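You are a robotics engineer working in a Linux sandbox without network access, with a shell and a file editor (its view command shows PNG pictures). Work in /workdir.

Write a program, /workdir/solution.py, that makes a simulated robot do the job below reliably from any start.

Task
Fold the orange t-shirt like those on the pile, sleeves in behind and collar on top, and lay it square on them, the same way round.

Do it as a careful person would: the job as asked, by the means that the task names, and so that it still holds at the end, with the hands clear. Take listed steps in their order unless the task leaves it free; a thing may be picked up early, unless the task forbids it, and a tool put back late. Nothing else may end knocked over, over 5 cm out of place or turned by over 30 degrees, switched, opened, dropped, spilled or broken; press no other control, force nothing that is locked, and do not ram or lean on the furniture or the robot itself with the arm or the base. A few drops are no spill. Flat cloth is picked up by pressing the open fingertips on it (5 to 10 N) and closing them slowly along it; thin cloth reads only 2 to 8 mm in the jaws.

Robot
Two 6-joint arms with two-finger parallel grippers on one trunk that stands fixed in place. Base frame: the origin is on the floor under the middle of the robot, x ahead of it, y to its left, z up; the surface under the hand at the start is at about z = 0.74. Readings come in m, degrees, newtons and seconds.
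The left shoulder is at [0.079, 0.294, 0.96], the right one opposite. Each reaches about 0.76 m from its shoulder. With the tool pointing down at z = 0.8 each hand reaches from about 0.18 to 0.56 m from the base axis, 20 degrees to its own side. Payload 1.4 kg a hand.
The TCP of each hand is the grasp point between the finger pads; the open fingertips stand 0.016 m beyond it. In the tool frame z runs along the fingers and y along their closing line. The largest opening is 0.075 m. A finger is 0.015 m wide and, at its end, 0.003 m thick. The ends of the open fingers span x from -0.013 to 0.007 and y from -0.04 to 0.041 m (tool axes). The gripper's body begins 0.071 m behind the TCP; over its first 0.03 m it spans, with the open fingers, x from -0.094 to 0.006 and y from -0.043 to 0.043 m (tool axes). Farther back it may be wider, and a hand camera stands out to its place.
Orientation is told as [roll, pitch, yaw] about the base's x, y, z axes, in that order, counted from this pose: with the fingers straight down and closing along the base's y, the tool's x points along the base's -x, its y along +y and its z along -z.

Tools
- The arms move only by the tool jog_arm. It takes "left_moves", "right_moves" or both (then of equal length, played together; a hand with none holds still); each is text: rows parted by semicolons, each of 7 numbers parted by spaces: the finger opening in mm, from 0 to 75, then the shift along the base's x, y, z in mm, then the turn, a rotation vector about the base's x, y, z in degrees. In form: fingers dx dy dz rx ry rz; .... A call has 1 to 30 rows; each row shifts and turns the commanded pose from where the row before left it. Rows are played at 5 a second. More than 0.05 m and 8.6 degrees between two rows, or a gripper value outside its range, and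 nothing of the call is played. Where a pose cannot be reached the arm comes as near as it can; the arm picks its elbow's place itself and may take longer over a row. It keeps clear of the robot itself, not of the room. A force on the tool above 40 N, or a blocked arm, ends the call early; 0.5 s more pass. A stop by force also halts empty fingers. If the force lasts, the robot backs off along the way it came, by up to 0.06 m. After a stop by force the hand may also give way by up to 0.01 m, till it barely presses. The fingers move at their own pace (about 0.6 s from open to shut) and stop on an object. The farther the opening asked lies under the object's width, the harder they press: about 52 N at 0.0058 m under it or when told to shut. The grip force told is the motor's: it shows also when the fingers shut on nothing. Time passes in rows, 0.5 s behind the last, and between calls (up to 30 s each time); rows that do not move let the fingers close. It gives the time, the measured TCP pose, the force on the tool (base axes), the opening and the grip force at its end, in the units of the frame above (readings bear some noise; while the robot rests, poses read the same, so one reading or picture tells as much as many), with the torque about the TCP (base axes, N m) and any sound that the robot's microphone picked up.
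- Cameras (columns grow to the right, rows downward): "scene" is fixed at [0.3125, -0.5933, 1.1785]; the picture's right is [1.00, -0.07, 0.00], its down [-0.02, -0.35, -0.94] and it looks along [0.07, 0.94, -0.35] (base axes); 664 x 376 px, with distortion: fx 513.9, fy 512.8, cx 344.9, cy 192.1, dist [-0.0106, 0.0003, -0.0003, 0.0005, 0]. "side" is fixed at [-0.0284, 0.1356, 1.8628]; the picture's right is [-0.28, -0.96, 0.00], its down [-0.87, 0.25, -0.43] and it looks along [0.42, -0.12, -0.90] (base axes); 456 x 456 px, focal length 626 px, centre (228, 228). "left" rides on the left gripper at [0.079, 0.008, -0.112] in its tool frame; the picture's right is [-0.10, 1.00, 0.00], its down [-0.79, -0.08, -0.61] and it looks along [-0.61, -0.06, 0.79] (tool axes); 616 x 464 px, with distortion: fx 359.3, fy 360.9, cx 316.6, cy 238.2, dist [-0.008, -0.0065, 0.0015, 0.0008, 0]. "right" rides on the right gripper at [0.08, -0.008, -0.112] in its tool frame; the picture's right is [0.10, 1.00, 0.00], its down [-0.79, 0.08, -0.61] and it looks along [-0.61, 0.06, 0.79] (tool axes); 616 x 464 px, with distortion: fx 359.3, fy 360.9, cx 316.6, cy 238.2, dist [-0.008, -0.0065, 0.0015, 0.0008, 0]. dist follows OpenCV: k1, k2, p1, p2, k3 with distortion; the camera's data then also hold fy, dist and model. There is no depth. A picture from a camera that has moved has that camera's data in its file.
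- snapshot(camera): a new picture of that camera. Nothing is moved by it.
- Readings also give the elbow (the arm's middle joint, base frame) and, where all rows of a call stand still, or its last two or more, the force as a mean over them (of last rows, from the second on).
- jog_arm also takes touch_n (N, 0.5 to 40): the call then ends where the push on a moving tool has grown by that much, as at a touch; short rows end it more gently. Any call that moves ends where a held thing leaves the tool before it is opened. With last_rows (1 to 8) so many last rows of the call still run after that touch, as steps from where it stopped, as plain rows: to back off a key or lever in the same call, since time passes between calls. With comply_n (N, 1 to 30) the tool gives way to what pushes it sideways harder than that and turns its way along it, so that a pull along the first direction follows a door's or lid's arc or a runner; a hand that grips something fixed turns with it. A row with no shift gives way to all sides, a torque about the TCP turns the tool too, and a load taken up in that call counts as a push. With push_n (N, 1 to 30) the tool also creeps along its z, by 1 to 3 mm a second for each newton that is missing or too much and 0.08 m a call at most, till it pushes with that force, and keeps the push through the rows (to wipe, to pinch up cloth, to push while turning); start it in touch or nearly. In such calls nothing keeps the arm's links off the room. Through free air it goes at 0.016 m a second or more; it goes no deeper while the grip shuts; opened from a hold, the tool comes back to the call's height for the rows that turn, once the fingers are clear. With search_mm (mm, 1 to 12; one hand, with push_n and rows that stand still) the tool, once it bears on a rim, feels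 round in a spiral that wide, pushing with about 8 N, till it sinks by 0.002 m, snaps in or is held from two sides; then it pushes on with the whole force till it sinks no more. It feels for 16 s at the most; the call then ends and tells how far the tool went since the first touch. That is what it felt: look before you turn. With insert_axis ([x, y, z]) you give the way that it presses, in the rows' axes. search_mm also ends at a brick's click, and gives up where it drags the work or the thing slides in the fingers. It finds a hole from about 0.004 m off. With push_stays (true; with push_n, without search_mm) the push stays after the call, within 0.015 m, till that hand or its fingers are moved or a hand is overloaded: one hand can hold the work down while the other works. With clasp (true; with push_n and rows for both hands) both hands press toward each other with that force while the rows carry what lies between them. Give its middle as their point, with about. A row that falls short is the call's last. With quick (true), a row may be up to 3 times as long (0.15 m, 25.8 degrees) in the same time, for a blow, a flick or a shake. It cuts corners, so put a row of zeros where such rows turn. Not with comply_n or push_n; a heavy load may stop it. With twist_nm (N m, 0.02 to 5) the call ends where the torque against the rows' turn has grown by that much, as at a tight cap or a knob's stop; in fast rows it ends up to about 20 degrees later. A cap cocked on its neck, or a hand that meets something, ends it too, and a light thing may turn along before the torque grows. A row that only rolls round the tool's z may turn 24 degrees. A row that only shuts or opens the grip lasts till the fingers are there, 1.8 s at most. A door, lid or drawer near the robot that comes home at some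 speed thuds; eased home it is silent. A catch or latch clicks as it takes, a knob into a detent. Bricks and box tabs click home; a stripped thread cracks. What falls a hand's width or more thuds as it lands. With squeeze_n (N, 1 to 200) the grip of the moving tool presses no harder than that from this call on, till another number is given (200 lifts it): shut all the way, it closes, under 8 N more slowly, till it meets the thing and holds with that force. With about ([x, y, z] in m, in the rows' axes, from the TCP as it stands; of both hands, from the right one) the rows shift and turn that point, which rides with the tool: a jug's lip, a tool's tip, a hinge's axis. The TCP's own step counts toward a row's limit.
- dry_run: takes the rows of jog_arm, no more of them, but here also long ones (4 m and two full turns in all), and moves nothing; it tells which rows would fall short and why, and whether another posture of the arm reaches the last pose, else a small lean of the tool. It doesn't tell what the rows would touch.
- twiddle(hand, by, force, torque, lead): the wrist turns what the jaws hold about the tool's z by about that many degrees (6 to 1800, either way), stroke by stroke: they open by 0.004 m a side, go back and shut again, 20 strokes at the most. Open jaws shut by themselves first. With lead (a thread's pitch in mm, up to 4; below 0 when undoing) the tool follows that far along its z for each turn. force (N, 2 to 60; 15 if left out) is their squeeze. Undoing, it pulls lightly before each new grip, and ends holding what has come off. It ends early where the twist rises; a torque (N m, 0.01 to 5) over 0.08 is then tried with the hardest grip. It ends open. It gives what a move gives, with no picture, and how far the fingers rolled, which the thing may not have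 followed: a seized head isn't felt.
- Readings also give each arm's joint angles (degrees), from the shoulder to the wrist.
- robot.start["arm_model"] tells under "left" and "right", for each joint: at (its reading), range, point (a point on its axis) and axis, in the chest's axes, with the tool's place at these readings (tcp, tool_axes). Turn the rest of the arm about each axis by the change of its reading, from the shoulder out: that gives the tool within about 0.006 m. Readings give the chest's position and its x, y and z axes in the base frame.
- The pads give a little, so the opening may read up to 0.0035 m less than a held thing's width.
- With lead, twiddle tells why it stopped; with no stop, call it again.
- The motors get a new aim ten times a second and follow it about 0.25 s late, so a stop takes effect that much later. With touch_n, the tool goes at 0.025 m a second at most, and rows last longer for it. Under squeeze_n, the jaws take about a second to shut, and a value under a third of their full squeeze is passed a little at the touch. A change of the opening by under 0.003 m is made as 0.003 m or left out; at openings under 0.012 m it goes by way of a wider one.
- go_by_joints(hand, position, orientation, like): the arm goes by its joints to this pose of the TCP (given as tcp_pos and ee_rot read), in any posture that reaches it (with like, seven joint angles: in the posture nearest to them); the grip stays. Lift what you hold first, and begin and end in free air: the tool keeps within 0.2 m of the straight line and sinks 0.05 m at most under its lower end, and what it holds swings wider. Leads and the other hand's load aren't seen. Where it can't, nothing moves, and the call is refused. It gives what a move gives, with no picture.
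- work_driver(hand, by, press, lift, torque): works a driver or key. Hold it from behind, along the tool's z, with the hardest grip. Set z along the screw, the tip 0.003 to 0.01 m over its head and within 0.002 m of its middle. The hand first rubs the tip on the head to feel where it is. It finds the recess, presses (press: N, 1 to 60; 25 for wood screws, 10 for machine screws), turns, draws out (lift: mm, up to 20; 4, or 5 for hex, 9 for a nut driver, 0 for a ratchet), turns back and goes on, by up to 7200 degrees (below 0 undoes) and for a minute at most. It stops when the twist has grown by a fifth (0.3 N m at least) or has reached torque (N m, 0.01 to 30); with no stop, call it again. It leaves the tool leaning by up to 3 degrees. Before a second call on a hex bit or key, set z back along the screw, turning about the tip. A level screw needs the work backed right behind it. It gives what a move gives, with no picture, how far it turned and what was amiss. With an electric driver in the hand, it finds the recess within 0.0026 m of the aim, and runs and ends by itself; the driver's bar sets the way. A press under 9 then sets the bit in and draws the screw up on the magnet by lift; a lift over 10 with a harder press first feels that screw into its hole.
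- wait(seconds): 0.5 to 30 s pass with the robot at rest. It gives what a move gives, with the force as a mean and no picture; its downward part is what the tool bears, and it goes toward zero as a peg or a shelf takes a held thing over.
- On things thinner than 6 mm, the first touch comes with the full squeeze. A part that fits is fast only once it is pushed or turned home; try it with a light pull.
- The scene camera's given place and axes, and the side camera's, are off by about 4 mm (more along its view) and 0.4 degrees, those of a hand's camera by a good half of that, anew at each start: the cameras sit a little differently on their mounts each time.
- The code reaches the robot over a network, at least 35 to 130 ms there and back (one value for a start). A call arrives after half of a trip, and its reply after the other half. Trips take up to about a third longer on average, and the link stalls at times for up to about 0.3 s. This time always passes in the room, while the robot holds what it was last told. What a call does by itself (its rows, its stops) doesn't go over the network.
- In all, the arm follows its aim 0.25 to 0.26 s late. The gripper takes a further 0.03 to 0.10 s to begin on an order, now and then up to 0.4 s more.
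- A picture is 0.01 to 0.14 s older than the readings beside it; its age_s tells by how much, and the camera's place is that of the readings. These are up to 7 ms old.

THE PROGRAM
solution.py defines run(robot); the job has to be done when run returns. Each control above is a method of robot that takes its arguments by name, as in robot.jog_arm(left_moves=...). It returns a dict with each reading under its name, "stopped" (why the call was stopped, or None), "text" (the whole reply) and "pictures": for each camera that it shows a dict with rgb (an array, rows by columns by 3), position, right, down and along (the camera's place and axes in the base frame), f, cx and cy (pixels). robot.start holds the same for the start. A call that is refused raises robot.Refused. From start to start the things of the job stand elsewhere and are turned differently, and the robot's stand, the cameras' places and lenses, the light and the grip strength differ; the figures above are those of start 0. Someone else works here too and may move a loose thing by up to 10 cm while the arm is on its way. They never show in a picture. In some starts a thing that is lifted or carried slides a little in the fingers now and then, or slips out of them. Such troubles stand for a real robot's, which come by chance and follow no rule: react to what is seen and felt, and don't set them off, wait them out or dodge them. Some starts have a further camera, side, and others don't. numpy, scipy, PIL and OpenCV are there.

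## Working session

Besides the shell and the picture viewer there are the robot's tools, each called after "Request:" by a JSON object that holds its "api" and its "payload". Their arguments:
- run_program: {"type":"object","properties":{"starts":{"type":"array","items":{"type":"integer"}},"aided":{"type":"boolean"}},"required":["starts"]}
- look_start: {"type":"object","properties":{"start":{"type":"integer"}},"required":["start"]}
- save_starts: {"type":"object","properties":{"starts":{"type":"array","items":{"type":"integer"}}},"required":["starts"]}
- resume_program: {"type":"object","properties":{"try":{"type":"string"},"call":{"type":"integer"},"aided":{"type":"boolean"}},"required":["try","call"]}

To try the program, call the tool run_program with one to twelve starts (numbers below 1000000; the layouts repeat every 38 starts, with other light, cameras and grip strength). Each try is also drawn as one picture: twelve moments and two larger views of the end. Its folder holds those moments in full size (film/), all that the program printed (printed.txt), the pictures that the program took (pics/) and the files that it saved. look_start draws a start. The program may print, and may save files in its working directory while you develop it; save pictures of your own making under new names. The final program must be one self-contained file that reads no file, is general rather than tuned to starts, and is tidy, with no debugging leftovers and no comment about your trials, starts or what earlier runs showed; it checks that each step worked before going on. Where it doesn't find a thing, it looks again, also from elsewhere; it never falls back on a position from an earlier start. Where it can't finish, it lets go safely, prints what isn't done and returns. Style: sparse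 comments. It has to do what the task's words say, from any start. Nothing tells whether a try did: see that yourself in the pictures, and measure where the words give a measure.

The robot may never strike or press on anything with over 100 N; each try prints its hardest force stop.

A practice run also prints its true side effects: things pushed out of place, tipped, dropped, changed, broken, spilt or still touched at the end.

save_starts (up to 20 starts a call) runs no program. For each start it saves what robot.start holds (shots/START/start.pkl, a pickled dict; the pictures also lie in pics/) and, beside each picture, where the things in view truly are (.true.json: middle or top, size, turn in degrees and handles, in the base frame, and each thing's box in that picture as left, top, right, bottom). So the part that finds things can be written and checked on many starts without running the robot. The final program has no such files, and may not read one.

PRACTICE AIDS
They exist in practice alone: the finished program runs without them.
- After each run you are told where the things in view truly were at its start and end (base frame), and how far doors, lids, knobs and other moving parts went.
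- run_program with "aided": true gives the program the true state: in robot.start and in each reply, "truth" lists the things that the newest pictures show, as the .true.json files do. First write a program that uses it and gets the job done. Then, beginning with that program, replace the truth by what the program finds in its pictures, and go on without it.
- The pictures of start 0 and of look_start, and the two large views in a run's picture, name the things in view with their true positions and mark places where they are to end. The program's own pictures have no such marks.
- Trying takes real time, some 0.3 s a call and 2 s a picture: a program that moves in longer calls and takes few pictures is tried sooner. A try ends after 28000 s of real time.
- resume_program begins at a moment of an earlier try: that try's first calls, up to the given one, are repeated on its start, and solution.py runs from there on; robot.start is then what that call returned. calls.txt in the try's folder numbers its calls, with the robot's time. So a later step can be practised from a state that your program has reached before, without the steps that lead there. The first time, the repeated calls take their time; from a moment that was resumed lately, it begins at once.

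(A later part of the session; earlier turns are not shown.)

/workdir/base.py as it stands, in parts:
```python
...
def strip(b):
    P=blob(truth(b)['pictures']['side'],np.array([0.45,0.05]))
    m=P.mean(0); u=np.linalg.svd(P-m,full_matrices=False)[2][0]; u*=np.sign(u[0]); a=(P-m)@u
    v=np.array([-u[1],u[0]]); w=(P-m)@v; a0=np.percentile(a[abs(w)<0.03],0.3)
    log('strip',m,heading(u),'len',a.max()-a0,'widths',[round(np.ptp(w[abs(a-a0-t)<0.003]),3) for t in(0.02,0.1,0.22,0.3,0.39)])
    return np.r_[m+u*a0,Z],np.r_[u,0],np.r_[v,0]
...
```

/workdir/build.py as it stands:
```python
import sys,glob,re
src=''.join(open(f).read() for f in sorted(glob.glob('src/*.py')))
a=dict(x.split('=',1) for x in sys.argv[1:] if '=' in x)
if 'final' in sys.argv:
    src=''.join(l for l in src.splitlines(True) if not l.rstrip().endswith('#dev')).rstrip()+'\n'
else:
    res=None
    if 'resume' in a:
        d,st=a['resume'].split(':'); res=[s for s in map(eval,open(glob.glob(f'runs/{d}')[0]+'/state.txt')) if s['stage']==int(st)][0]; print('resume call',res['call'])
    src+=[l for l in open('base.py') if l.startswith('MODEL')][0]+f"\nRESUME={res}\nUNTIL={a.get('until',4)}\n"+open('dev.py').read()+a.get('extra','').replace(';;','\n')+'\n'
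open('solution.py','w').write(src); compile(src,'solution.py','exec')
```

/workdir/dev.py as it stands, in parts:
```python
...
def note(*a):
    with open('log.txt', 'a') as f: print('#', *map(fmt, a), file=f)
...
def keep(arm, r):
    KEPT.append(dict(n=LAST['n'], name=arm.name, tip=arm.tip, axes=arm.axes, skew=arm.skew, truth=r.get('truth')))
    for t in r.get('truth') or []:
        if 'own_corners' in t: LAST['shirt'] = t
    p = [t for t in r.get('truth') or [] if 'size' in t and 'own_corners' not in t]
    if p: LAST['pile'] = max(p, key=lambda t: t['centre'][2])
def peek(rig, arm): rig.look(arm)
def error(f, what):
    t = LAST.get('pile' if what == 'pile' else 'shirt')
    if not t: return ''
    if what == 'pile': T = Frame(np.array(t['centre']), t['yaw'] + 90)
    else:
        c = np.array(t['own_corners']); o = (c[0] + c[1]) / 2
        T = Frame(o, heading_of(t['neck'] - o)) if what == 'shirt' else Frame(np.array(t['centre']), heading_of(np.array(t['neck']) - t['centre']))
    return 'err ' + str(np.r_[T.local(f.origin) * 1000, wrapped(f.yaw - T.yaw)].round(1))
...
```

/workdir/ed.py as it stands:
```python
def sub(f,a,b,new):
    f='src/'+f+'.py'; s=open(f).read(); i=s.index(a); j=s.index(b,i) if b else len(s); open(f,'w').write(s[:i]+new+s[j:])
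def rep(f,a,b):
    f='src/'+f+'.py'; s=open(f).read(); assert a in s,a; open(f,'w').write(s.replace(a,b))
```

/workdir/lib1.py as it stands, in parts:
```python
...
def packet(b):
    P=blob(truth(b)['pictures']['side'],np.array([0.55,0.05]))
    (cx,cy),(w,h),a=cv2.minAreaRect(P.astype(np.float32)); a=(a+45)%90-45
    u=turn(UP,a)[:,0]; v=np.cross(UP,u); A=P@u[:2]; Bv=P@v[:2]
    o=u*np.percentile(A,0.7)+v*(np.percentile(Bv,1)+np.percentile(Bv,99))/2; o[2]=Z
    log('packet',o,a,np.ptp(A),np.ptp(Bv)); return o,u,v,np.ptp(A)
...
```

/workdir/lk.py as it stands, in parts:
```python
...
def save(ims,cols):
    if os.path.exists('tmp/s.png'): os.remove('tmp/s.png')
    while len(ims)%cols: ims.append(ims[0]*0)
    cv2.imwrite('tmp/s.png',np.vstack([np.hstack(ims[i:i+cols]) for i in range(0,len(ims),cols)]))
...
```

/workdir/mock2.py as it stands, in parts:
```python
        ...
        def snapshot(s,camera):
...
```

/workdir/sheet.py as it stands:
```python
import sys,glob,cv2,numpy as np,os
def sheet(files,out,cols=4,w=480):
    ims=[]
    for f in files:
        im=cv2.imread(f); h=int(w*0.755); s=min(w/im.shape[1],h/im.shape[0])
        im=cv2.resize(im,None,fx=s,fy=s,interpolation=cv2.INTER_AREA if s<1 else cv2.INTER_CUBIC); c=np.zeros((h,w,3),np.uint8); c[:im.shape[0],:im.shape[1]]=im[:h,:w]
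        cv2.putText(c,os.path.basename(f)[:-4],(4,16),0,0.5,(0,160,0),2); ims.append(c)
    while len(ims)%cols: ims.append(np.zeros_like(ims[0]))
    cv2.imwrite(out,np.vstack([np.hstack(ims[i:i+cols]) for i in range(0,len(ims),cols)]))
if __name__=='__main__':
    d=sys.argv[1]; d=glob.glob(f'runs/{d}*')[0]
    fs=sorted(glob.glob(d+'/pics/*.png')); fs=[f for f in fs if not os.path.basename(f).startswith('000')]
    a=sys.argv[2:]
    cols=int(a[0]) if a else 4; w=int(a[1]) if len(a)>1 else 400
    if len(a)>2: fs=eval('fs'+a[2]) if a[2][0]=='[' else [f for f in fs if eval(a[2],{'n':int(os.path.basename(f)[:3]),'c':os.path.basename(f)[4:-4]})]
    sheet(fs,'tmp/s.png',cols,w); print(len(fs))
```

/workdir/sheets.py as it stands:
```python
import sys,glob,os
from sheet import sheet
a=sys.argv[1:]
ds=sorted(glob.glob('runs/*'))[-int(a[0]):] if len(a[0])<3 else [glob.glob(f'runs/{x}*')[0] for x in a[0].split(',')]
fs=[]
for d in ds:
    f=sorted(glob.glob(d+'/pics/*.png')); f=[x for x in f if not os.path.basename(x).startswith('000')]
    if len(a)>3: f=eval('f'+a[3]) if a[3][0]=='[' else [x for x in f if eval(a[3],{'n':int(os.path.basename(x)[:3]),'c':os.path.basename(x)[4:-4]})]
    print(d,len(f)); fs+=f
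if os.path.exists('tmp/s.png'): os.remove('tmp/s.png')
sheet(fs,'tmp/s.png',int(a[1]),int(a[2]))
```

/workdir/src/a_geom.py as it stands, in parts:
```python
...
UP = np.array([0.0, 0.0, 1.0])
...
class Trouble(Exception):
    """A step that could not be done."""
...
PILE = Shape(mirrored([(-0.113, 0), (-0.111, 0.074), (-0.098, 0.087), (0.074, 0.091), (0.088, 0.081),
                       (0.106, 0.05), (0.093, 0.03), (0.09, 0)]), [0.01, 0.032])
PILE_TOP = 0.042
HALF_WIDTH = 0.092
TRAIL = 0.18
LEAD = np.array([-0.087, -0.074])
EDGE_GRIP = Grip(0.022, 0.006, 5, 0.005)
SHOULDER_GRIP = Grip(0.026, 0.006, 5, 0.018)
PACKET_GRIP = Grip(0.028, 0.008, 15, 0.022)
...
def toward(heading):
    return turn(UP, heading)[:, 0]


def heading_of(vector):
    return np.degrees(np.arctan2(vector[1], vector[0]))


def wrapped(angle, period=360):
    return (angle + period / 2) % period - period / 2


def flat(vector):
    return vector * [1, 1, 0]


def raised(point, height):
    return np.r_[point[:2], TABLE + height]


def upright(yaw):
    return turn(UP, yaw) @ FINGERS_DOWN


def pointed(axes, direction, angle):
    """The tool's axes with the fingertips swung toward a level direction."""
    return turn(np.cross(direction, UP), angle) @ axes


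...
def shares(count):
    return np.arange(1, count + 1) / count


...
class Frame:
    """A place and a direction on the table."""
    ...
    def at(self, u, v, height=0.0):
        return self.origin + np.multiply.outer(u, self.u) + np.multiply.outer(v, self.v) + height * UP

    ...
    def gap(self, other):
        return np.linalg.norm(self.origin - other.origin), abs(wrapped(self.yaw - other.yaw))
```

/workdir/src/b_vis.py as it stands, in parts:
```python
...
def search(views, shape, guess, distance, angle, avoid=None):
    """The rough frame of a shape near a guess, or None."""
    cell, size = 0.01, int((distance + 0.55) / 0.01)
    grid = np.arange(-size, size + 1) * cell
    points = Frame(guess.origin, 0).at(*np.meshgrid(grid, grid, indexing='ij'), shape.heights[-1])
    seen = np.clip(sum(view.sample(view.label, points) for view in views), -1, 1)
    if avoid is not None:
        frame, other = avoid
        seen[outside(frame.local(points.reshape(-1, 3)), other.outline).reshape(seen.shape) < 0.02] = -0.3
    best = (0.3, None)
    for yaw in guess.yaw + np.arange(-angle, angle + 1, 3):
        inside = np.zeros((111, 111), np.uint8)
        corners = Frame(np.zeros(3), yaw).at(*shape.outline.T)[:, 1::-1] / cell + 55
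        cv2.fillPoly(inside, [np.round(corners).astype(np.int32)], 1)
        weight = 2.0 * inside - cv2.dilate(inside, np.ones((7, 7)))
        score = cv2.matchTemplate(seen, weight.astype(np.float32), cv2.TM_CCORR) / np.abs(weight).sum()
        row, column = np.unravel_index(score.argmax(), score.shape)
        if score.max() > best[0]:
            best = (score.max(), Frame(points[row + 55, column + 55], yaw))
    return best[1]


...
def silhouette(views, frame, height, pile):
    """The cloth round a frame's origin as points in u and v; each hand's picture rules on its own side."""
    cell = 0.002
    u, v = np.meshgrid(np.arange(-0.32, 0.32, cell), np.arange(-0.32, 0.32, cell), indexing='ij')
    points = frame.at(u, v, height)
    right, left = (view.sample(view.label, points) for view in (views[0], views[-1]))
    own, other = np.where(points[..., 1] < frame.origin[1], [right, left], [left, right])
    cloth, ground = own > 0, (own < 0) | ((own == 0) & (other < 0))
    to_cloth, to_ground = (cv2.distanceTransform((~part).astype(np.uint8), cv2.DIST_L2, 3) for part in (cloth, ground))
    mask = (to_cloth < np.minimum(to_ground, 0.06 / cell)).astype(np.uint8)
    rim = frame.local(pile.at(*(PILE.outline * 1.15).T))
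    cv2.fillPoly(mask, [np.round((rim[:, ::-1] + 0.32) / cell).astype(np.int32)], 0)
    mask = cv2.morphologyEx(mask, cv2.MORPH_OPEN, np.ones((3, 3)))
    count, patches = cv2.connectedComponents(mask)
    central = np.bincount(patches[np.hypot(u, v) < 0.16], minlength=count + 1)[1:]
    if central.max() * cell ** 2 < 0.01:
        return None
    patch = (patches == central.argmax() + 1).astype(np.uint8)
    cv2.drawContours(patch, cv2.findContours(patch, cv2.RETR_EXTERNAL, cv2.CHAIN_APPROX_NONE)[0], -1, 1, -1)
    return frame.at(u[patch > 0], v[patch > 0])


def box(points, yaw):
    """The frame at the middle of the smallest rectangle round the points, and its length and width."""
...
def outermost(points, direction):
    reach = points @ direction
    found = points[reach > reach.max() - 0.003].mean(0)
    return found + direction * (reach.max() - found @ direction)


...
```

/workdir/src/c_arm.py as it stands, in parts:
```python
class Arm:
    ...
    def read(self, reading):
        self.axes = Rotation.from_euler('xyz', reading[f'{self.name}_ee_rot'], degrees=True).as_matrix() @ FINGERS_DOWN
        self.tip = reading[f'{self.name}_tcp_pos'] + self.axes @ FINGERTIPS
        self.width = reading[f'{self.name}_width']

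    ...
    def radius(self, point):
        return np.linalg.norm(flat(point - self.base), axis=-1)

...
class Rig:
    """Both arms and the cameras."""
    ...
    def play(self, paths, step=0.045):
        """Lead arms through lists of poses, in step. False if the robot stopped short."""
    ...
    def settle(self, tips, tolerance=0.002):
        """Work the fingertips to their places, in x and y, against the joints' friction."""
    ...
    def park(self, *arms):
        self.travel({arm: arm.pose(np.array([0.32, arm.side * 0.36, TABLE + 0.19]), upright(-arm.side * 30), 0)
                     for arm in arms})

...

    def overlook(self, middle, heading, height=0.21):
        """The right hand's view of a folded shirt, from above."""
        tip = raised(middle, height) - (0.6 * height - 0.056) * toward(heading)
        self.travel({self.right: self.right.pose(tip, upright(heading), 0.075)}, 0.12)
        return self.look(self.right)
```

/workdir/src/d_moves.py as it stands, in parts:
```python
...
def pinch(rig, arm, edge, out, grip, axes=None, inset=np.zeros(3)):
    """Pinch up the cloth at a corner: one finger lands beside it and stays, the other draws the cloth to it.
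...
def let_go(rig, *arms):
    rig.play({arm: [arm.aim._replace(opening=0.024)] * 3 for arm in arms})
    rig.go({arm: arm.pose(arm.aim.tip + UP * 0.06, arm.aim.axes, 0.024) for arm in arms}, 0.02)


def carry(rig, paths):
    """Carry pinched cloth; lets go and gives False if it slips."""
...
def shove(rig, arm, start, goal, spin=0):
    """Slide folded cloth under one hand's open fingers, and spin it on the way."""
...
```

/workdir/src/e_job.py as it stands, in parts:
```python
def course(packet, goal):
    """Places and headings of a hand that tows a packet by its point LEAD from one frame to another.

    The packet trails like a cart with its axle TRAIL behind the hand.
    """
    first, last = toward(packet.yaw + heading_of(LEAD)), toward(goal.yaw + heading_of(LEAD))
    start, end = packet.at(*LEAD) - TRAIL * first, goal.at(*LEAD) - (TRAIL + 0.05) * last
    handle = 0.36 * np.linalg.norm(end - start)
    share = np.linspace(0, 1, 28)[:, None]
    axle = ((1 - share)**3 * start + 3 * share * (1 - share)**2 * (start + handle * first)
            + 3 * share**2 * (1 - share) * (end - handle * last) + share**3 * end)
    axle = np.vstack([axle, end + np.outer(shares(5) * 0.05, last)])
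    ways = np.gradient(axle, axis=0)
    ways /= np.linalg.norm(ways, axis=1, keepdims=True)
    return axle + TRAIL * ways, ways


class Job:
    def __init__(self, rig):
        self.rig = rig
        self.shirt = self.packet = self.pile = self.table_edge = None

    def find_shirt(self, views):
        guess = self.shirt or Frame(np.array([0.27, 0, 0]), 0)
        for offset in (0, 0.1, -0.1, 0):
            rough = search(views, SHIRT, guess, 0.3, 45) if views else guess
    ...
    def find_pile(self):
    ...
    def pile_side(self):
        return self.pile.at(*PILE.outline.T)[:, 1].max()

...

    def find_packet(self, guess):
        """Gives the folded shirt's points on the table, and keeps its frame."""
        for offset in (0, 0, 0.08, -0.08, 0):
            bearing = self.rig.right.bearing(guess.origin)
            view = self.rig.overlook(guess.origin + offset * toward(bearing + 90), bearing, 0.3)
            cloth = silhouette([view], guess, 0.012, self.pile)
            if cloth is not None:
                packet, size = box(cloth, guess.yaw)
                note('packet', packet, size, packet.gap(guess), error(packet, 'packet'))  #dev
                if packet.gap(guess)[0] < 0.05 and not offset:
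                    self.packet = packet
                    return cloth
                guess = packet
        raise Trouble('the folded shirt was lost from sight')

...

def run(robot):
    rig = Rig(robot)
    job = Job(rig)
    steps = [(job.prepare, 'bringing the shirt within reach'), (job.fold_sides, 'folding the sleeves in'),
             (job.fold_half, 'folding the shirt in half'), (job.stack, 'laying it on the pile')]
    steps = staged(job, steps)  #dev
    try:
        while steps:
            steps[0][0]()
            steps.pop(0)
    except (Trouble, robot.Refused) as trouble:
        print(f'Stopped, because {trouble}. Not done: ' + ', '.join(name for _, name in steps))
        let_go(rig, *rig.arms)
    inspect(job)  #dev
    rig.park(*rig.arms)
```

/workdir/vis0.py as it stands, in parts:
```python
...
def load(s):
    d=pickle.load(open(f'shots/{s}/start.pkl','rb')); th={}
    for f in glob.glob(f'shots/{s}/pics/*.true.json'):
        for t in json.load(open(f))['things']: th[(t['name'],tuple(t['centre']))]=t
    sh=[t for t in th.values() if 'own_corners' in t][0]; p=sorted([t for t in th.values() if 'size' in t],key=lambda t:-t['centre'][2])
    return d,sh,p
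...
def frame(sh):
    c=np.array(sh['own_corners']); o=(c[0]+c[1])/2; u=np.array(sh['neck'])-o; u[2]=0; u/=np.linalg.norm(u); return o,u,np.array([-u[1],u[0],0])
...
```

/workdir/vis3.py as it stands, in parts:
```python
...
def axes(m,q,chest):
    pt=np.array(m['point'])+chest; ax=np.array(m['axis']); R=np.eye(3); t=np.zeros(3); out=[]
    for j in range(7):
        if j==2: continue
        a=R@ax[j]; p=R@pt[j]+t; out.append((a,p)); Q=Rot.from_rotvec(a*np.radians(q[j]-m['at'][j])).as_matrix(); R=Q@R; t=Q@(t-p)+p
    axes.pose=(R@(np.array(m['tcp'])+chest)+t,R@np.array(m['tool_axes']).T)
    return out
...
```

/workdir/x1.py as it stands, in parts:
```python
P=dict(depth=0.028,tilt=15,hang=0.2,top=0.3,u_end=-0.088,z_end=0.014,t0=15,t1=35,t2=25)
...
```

View /workdir/tmp/s.png

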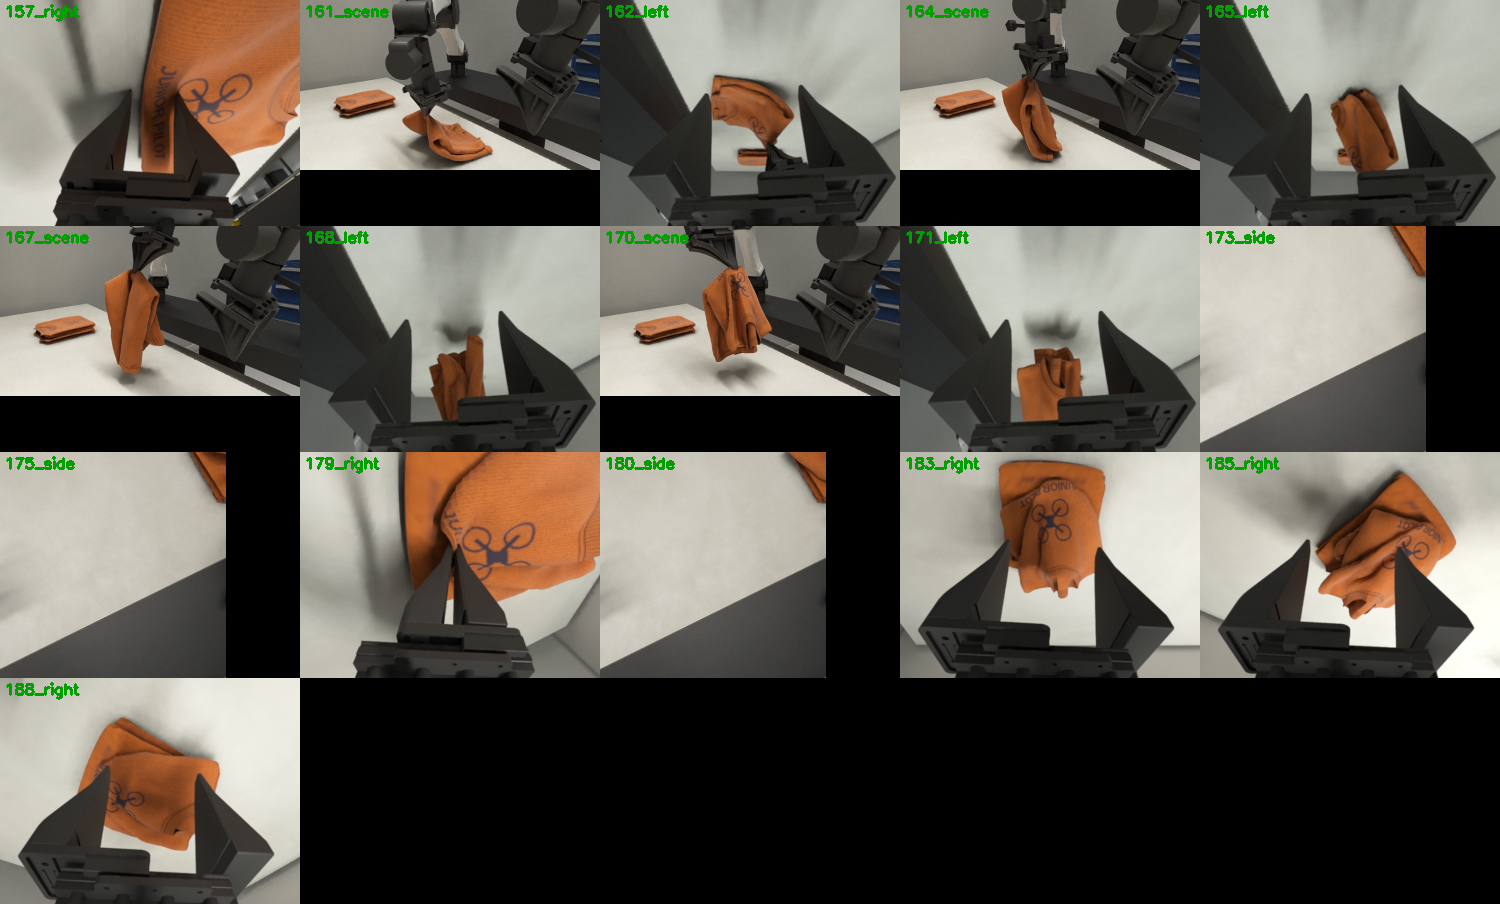

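```bash
cd /workdir; grep -n 'pinch tow\|overlook find_packet\|travel overlook' runs/033_start2/log.txt runs/033_start7/log.txt | tail -22 | cut -c1-100 | awk 'NR%3==1'; cat > x2.py <<'E'
def piles(rig):
    r=rig.robot.snapshot(camera='scene'); r2=rig.robot.snapshot(camera='right'); keep(rig.right,r2)
    T={round(t['centre'][2],2):t for t in (r['truth']+r2['truth']) if 'own_corners' not in t}
    note('tip',rig.right.tip,[(T[z]['centre'][:2],T[z]['yaw']+90) for z in sorted(T)])
def tow(self, cloth):
    rig, arm = self.rig, self.rig.right
    out = toward(self.packet.yaw + heading_of(LEAD))
    held = pinch(rig, arm, outermost(cloth, out), out, PACKET_GRIP)
    places, ways = course(Frame(self.packet.origin + held - self.packet.at(*LEAD), self.packet.yaw), self.pile)
    run = np.cumsum(np.linalg.norm(np.diff(places, axis=0, prepend=places[:1]), axis=1))
    def pose(tip, way, tilt, opening=0): return arm.pose(tip, pointed(upright(heading_of(way) + 90), -way, tilt), opening)
    stages = [0, 0.02, 0.06,0.16, run[-1] - P['down'], run[-1]]
    heights = np.interp(run, stages, [0, 0.032, PILE_TOP + 0.022, P['H'],P['H'], PILE_TOP + 0.014])
    tilts = np.interp(run, stages, [15, 22, 35, P['T'],P['T'], 20])
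    path = [pose(raised(place, height), way, tilt) for place, height, way, tilt in zip(places, heights, ways, tilts)][1:]
    for i in range(0,32,4):
        carry(rig, {arm: path[i:i+4]}); piles(rig)
Job.tow=tow
def stack(self):
    self.tow(self.find_packet(P['guess']))
Job.stack=stack
E
grep ' find_packet\|overlook' runs/033_start2/log.txt | tail -3 | cut -c1-80; python3 build.py resume=033_start2:3 extra="P=dict(H=0.064,T=35,down=0.08,guess=Frame(np.array([0.52,-0.21,0]),40));;$(cat x2.py)"
```

```text
runs/033_start2/log.txt:4:6 7.5 travel overlook r [0.351 -0.438 0.950] err [-1  1 -8] [ 0  1 -9] F [
runs/033_start2/log.txt:126:122 189.2 travel overlook r [0.300 -0.123 1.040] err [ 2 -1 -6] [ -1 -10
runs/033_start2/log.txt:149:146 227.9 pinch tow r [0.523 -0.320 0.718] err [ 4 -4 23] [ 16  -1 -10] 
runs/033_start7/log.txt:4:6 7.6 travel overlook r [0.351 -0.438 0.950] err [ -2   0 -10] [ 0  1 -9] 
runs/033_start7/log.txt:127:123 191.6 travel overlook r [0.300 -0.123 1.040] err [ 2 -1 -8] [  0 -10
runs/033_start7/log.txt:142:139 218.1 pinch tow r [0.565 -0.267 0.740] err [10 -1  9] [ 16 -17  11] 
129 201.4 travel overlook r [0.300 -0.123 1.040] err [ 1  2 -4] [ -1 -11  37] F 
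136 216.3 travel overlook r [0.432 -0.231 1.040] err [ 3  4 -5] [  0 -15  10] F 
153 243.8 travel overlook r [0.404 -0.503 0.950] err [ -2   3 -14] [ 0  0 -4] F 
resume call 112
```

Request:
{"api": "resume_program", "payload": {"try": "runs/033_start2", "call": 137, "aided": true}}

```text
start 2: the program ran to its end; ended at 257 s after 41 calls; force stops 0; side effects: none; picture: runs/035_start2/film.png
truly, at the start (base frame, m): orange t-shirt middle [0.523, -0.023, 0.742], its own corners (two of the hem, then the upper outer ends) [[0.297, -0.196, 0.742], [0.287, 0.137, 0.742], [0.63, 0.233, 0.743], [0.645, -0.272, 0.743]], the middle of its top edge [0.726, -0.017, 0.742], 100% lying open; folded orange t-shirt middle [0.468, -0.493, 0.771], turned -95.0 degrees; folded orange t-shirt middle [0.478, -0.494, 0.75], turned -98.0 degrees
truly, at the end (base frame, m): orange t-shirt middle [0.496, -0.515, 0.78], its own corners (two of the hem, then the upper outer ends) [[0.584, -0.542, 0.751], [0.57, -0.581, 0.75], [0.518, -0.506, 0.783], [0.516, -0.536, 0.79]], the middle of its top edge [0.574, -0.564, 0.746], 27% lying open; folded orange t-shirt middle [0.39, -0.493, 0.771], turned -127.0 degrees; folded orange t-shirt middle [0.434, -0.498, 0.75], turned -120.0 degrees
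```

```bash
cd /workdir; grep '^# tip' runs/035_start2/log.txt | cut -c1-120; python3 sheets.py 035 4 330 '[3:19]'
```

```text
# tip [0.560 -0.366 0.802] [[[0.478 -0.494] -8.000] [[0.468 -0.493] -5.000]]
# tip [0.607 -0.403 0.814] [[[0.478 -0.494] -8.000] [[0.468 -0.493] -5.000]]
# tip [0.627 -0.445 0.797] [[[0.478 -0.494] -8.000] [[0.468 -0.493] -5.000]]
# tip [0.629 -0.502 0.812] [[[0.478 -0.500] -12.000] [[0.469 -0.501] -13.000]]
# tip [0.600 -0.564 0.817] [[[0.473 -0.507] -22.000] [[0.460 -0.518] -30.000]]
# tip [0.498 -0.573 0.799] [[[0.435 -0.498] -30.000] [[0.391 -0.493] -38.000]]
# tip [0.413 -0.547 0.798] [[[0.434 -0.498] -30.000] [[0.390 -0.493] -37.000]]
# tip [0.387 -0.566 0.794] [[[0.434 -0.498] -30.000] [[0.390 -0.493] -37.000]]
runs/035_start2 16
```

View /workdir/tmp/s.png

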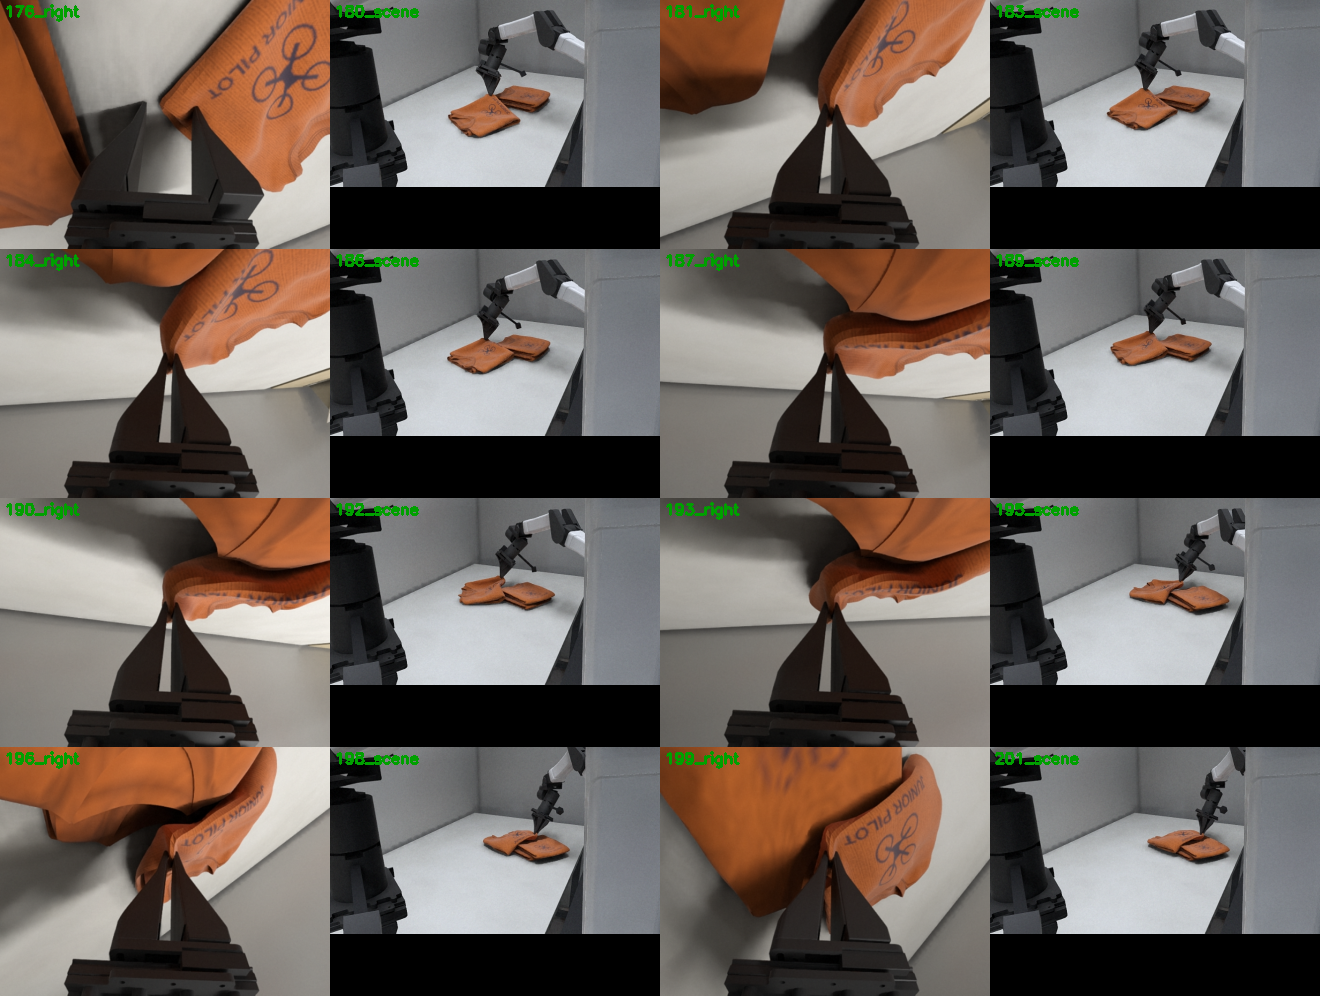

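```bash
cd /workdir; python3 build.py resume=033_start2:3 extra="TRAIL=0.15;;P=dict(H=0.14,T=35,down=0.12,guess=Frame(np.array([0.52,-0.21,0]),40));;$(sed 's/stages = .*/stages = [0, 0.015, 0.04,0.1, run[-1] - P["down"], run[-1]]/' x2.py)"
```

```text
resume call 112
```

Request:
{"api": "resume_program", "payload": {"try": "runs/033_start2", "call": 137, "aided": true}}

```text
start 2: the program ran to its end; ended at 258 s after 43 calls; force stops 0; side effects: none; picture: runs/036_start2/film.png
truly, at the start (base frame, m): orange t-shirt middle [0.523, -0.023, 0.742], its own corners (two of the hem, then the upper outer ends) [[0.297, -0.196, 0.742], [0.287, 0.137, 0.742], [0.63, 0.233, 0.743], [0.645, -0.272, 0.743]], the middle of its top edge [0.726, -0.017, 0.742], 100% lying open; folded orange t-shirt middle [0.468, -0.493, 0.771], turned -95.0 degrees; folded orange t-shirt middle [0.478, -0.494, 0.75], turned -98.0 degrees
truly, at the end (base frame, m): orange t-shirt middle [0.474, -0.485, 0.793], its own corners (two of the hem, then the upper outer ends) [[0.576, -0.48, 0.79], [0.575, -0.531, 0.792], [0.491, -0.47, 0.786], [0.5, -0.499, 0.798]], the middle of its top edge [0.573, -0.51, 0.789], 30% lying open; folded orange t-shirt middle [0.468, -0.493, 0.771], turned -95.0 degrees; folded orange t-shirt middle [0.478, -0.494, 0.75], turned -98.0 degrees
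```

```bash
cd /workdir; cat > t5.py <<'E'
import sys,glob,cv2,numpy as np
from lk import save,tag
d=sorted(glob.glob('runs/*'))[-1]; print(d); 
for l in open(d+'/log.txt'):
    if l.startswith(('# tip','# UNR','# STOP','# SLIP','# Trace')): print(l[2:110].strip())
F=[f for f in sorted(glob.glob(d+'/pics/*.png')) if '/000_' not in f]; c=eval(sys.argv[1]) 
ims=[cv2.resize(cv2.imread(f)[c[1]:c[1]+c[3],c[0]:c[0]+c[2]],(320,240)) for f in F if 'scene' in f]+[cv2.resize(cv2.imread(f)[::-1,::-1],(320,240),interpolation=cv2.INTER_AREA) for f in F[-4:]]
save(ims,4)
E
python3 t5.py 220,100,280,210
```

```text
runs/036_start2
tip [0.546 -0.365 0.811] [[[0.478 -0.494] -8.000] [[0.468 -0.493] -5.000]]
tip [0.572 -0.403 0.867] [[[0.478 -0.494] -8.000] [[0.468 -0.493] -5.000]]
tip [0.593 -0.450 0.880] [[[0.478 -0.494] -8.000] [[0.468 -0.493] -5.000]]
tip [0.590 -0.498 0.868] [[[0.478 -0.494] -8.000] [[0.468 -0.493] -5.000]]
tip [0.560 -0.551 0.884] [[[0.478 -0.494] -8.000] [[0.468 -0.493] -5.000]]
tip [0.485 -0.561 0.871] [[[0.478 -0.494] -8.000] [[0.468 -0.493] -5.000]]
tip [0.409 -0.547 0.821] [[[0.478 -0.494] -8.000] [[0.468 -0.493] -5.000]]
tip [0.385 -0.574 0.806] [[[0.478 -0.494] -8.000] [[0.468 -0.493] -5.000]]
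```

View /workdir/tmp/s.png

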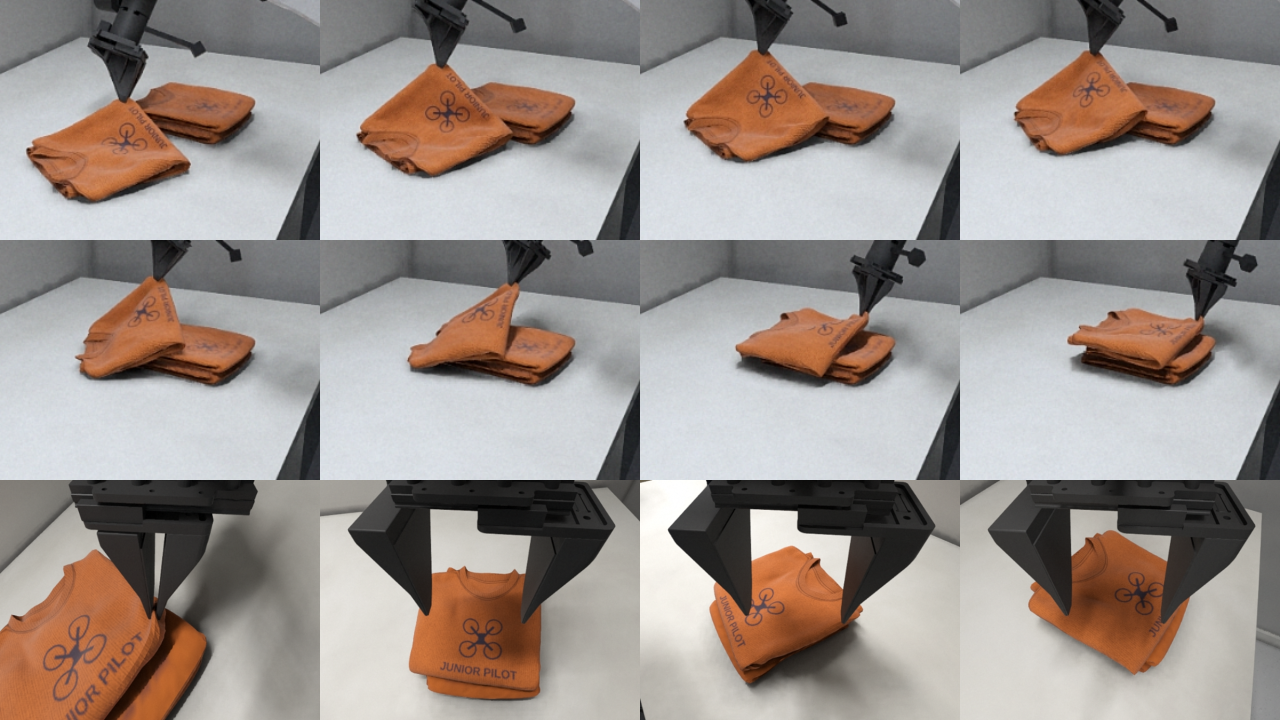

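```bash
cd /workdir; cat > x3.py <<'E'
def piles(rig):
    r=rig.robot.snapshot(camera='scene')
    T={round(t['centre'][2],2):t for t in r['truth'] if 'own_corners' not in t}
    S=[t for t in r['truth'] if 'own_corners' in t][0]
    note('tip',rig.right.tip,[(T[z]['centre'][:2],T[z]['yaw']+90) for z in sorted(T)][-1:],S['centre'],np.array(S['neck']))
def stack(self):
    cloth=self.find_packet(Frame(np.array([0.52,-0.21,0]),40))
    rig, arm = self.rig, self.rig.right
    out = toward(self.packet.yaw + heading_of(LEAD))
    held = pinch(rig, arm, outermost(cloth, out), out, PACKET_GRIP)
    def pose(tip, way, tilt, opening=0): return arm.pose(tip, pointed(upright(heading_of(way) + 90), -way, tilt), opening)
    tail=held-out*0.25
    def at(h): return pose(raised(tail+out*np.sqrt(max(0.25**2-h*h,0))*0.5+out*0.5*max(0.25-h,0)+out*0.02,h),out,np.interp(h,[0,0.05,0.14,0.25],[15,35,30,10]))
    h=0
    for H in (0.14,0.17,0.2,0.22,0.24,0.26,0.2,0.14,0.07,0.015):
        carry(rig,{arm:[at(x) for x in np.linspace(h,H,int(abs(H-h)/0.01)+2)[1:]]}); piles(rig); h=H
    let_go(rig,arm); rig.overlook(self.packet.origin,self.packet.yaw); piles(rig)
Job.stack=stack
inspect=lambda j:0
E
python3 build.py resume=033_start2:3 extra="$(cat x3.py)"
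```

```text
resume call 112
```

Request:
{"api": "resume_program", "payload": {"try": "runs/033_start2", "call": 137, "aided": true}}

```text
start 2: the program ran to its end; ended at 259 s after 39 calls; force stops 0; side effects: none; picture: runs/037_start2/film.png
truly, at the start (base frame, m): orange t-shirt middle [0.523, -0.023, 0.742], its own corners (two of the hem, then the upper outer ends) [[0.297, -0.196, 0.742], [0.287, 0.137, 0.742], [0.63, 0.233, 0.743], [0.645, -0.272, 0.743]], the middle of its top edge [0.726, -0.017, 0.742], 100% lying open; folded orange t-shirt middle [0.468, -0.493, 0.771], turned -95.0 degrees; folded orange t-shirt middle [0.478, -0.494, 0.75], turned -98.0 degrees
truly, at the end (base frame, m): orange t-shirt middle [0.499, -0.217, 0.759], its own corners (two of the hem, then the upper outer ends) [[0.568, -0.139, 0.747], [0.584, -0.225, 0.741], [0.506, -0.204, 0.745], [0.512, -0.112, 0.741]], the middle of its top edge [0.572, -0.201, 0.75], 27% lying open; folded orange t-shirt middle [0.468, -0.493, 0.771], turned -95.0 degrees; folded orange t-shirt middle [0.478, -0.494, 0.75], turned -98.0 degrees
```

```bash
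cd /workdir; sed -i 's/F\[-4:\]/F[-int(sys.argv[2]):]/' t5.py; sed -i "s/for f in F\[-int/for f in [f for f in F if 'right' in f][-int/; s/\[-int(sys.argv\[2\]):\]\]/[-int(sys.argv[2]):]]/" t5.py; python3 t5.py 190,70,280,210 1
```

```text
runs/037_start2
tip [0.520 -0.252 0.872] [[[0.468 -0.493] -5.000]] [0.513 -0.203 0.780] [0.596 -0.157 0.747]
tip [0.523 -0.226 0.901] [[[0.468 -0.493] -5.000]] [0.511 -0.192 0.793] [0.592 -0.163 0.747]
tip [0.525 -0.192 0.929] [[[0.468 -0.493] -5.000]] [0.508 -0.177 0.808] [0.585 -0.174 0.748]
tip [0.527 -0.167 0.954] [[[0.468 -0.493] -5.000]] [0.507 -0.159 0.824] [0.584 -0.174 0.756]
tip [0.531 -0.132 0.971] [[[0.468 -0.493] -5.000]] [0.513 -0.134 0.832] [0.589 -0.155 0.769]
tip [0.535 -0.091 0.994] [] [0.523 -0.096 0.843] [0.601 -0.112 0.791]
tip [0.528 -0.193 0.950] [[[0.468 -0.493] -5.000]] [0.511 -0.160 0.817] [0.568 -0.196 0.758]
tip [0.520 -0.253 0.892] [[[0.468 -0.493] -5.000]] [0.507 -0.193 0.787] [0.568 -0.201 0.751]
tip [0.519 -0.303 0.827] [[[0.468 -0.493] -5.000]] [0.503 -0.208 0.767] [0.571 -0.201 0.750]
tip [0.512 -0.333 0.765] [[[0.468 -0.493] -5.000]] [0.501 -0.218 0.760] [0.573 -0.201 0.750]
tip [0.480 -0.255 0.948] [[[0.468 -0.493] -5.000]] [0.499 -0.217 0.759] [0.572 -0.201 0.750]
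```

View /workdir/tmp/s.png

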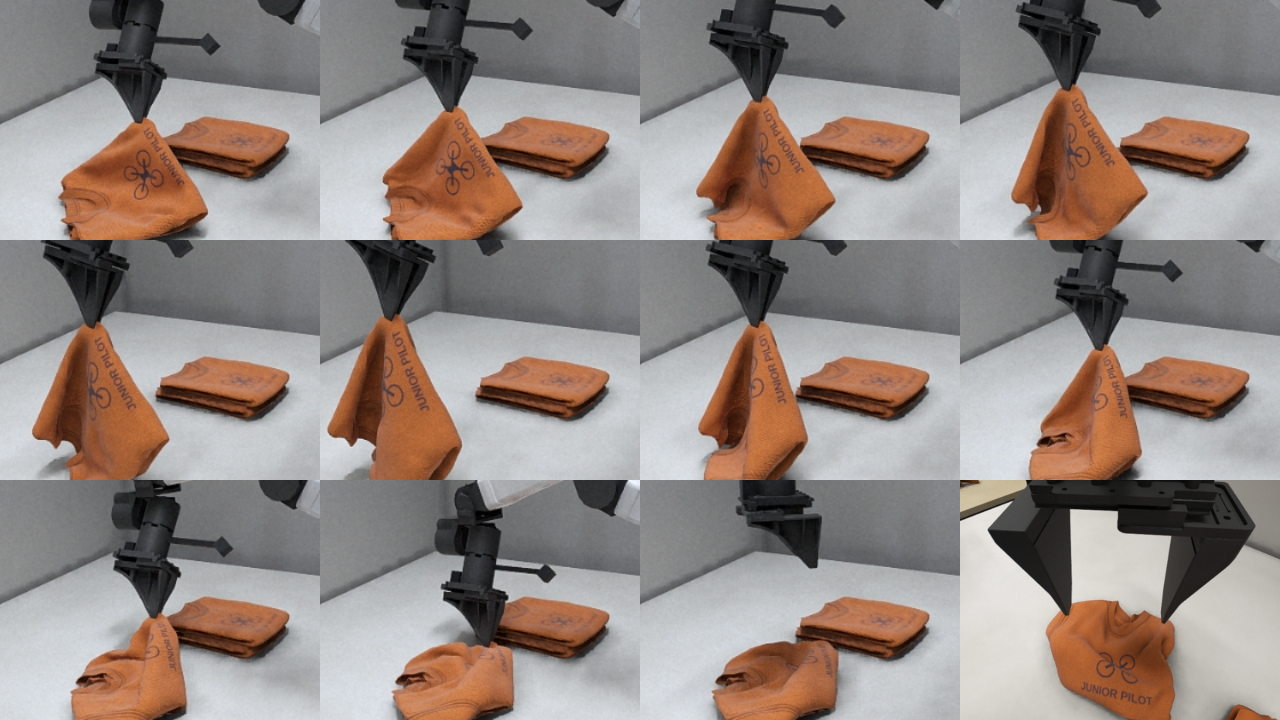

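```bash
cd /workdir; python3 - <<'E'
from ed import *
J='e_job'
sub(J,"def course","class Job",'''def course(arm, packet, goal):
    """The places and headings of a hand that tows a packet by its point LEAD, from the table onto the pile.

    The packet follows like a cart with its axle behind the hand, the nearer the higher the hand is.
    """
    first, last = (toward(frame.yaw + heading_of(LEAD)) for frame in (packet, goal))
    start, end = packet.at(*LEAD) - TRAIL * first, goal.at(*LEAD) - (TRAIL + 0.03) * last
    share = np.linspace(0, 1, 44)[:, None]

    def plan(onward, back):
        axle = ((1 - share)**3 * start + 3 * share * (1 - share)**2 * (start + onward * first)
                + 3 * share**2 * (1 - share) * (end - back * last) + share**3 * end)
        axle = np.vstack([axle, end + np.outer(shares(6) * 0.03, last)])
        ways = np.gradient(axle, axis=0)
        steps = np.linalg.norm(ways, axis=1)
        ways, run = ways / steps[:, None], np.cumsum(steps) - steps[0]
        stages = [0, 0.05, 0.12, run[-1] - 0.07, run[-1] - 0.02, run[-1]]
        heights = np.interp(run, stages, [0, 0.08, TOW_HEIGHT, TOW_HEIGHT, PILE_TOP + 0.05, PILE_TOP + 0.016])
        places = axle + ways * np.interp(run, stages, TRAIL - np.array([0, 0.015, 0.045, 0.04, 0.01, 0]))[:, None]
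        curvature = np.linalg.norm(np.gradient(ways, axis=0), axis=1) / steps * (1 + 0.5 * run / run[-1])
        return curvature.max() + 60 * max(0, arm.radius(places).max() - 0.57), places + np.outer(heights, UP), ways

    handles = np.arange(0.06, 0.33, 0.02)
    return min((plan(onward, back) for onward in handles for back in handles), key=lambda choice: choice[0])[1:]


''')
sub(J,"    def find_packet","def run(robot)",'''    def turn_packet(self):
        """Spin the packet till the corner that it is towed by points ahead and to the right. Gives its points."""
        rig = self.rig
        goal = Frame(np.array([max(0.39, self.table_edge + 0.16), max(-0.04, self.pile_side() + 0.2), 0]), 112)
        for _ in range(4):
            rig.park(rig.left)
            shove(rig, rig.right, self.packet.origin, goal.origin, wrapped(goal.yaw - self.packet.yaw) / 0.85)
            cloth = self.cloth(goal.origin, 0.012)
            self.packet, size = box(cloth, goal.yaw)
            note('packet', self.packet, size, error(self.packet, 'packet'))  #dev
            if np.less(self.packet.gap(goal), (0.05, 22)).all():
                return cloth
        raise Trouble('the folded shirt could not be turned')

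    def tow(self, cloth):
        rig, arm = self.rig, self.rig.right
        out = toward(self.packet.yaw + heading_of(LEAD))
        held = pinch(rig, arm, outermost(cloth, out), out, PACKET_GRIP, upright(heading_of(out) + 90))
        if held is None:
            return
        places, ways = course(arm, Frame(self.packet.origin + held - self.packet.at(*LEAD), self.packet.yaw), self.pile)

        def pose(tip, way, tilt=20, opening=0):
            return arm.pose(tip, pointed(upright(heading_of(way) + 90), -way, tilt), opening)

        if not carry(rig, {arm: list(map(pose, places, ways))[1:]}):
            return
        rig.settle({arm: places[-1]}, 0.004)
        peek(rig, arm)  #dev
        end, way = arm.aim.tip, ways[-1]
        rig.play({arm: [pose(end + way * onward + UP * height, way, tilt, opening) for onward, height, tilt, opening in (
            (0, 0, 20, 0.012), (0.004, 0.002, 20, 0.022), (0.012, 0.003, 20, 0.026), (0.022, 0.004, 20, 0.026),
            (0.035, 0.006, 14, 0.026), (0.05, 0.02, 8, 0.026), (0.05, 0.05, 0, 0.026), (0.03, 0.09, 0, 0.026))]})

    def stack(self):
        cloth = self.turn_packet()
        self.rig.park(self.rig.left)
        self.find_pile()
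        self.tow(cloth)


''')
rep('a_geom',"TRAIL = 0.18\n","TRAIL = 0.18\nTOW_HEIGHT = 0.14\n")
rep('c_arm',"    def overlook(self, middle, heading, height=0.21):","    def overlook(self, middle, heading):")
rep('c_arm',"raised(middle, height) - (0.6 * height - 0.056) * toward(heading)","raised(middle, 0.21) - 0.07 * toward(heading)")
rep('b_vis',"for view in (views[0], views[-1]))","for view in views)")
E
cat > t3.py <<'E'
import pickle,json,glob,sys,re
for f in sorted(glob.glob('src/*.py')): exec(open(f).read())
note=lambda *a:BAD.append(1)
from vis0 import load,frame
EXTRA={10:(0.492,-0.498,24),11:(0.474,-0.379,-22),34:(0.503,-0.531,34)}
def layouts():
    for n in range(38):
        d,sh,p=load(n); e=EXTRA.get(n)
        yield n,d,Frame(np.array(p[0]['centre']),p[0]['yaw']+90) if not e else Frame(np.array([*e[:2],0]),e[2])
if __name__=='__main__':
  from lk import save,tag
  ims=[]
  for n,d,pile in layouts():
    if n not in (0,1,2,6,8,11,14,22,27,35,37,13): continue
    class R: start=d
    job=Job(Rig(R)); job.pile=pile; job.table_edge=0.265 if n==37 else 0.22; a=job.rig.right; BAD=[]
    g=Frame(np.array([max(0.39, job.table_edge + 0.16), max(-0.04, job.pile_side() + 0.2), 0]), 112)
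    P,W=course(a,g,pile); po=[a.pose(p,pointed(upright(heading_of(w)+90),-w,20),0) for p,w in zip(P,W)]
    vel=np.gradient(flat(P),axis=0); steer=[abs(wrapped(heading_of(x)-heading_of(w))) for x,w in zip(vel,W)]
    im=np.full((260,200,3),255,np.uint8); px=lambda q:np.c_[(0.2-q[:,1])*200,(0.85-q[:,0])*200+40].round().astype(np.int32)
    im=np.full((190,220,3),255,np.uint8)
    for f in (g,pile): cv2.polylines(im,[px(f.at(*PILE.outline.T))],1,(0,120,255))
    cv2.polylines(im,[px(P)],0,(255,0,0))
    for p,w in list(zip(P,W))[::6]: cv2.polylines(im,[px(np.array([p,p-w*0.14]))],0,(0,0,0))
    ims.append(tag(im,'%d r%.2f st%d ln%d b%d'%(n,a.radius(P).max(),max(steer),max(np.degrees(np.arccos(-p.axes[2,2])) for p in po),len(BAD))))
  save(ims,6)
E
python3 t3.py
```

```text
(no output)
```

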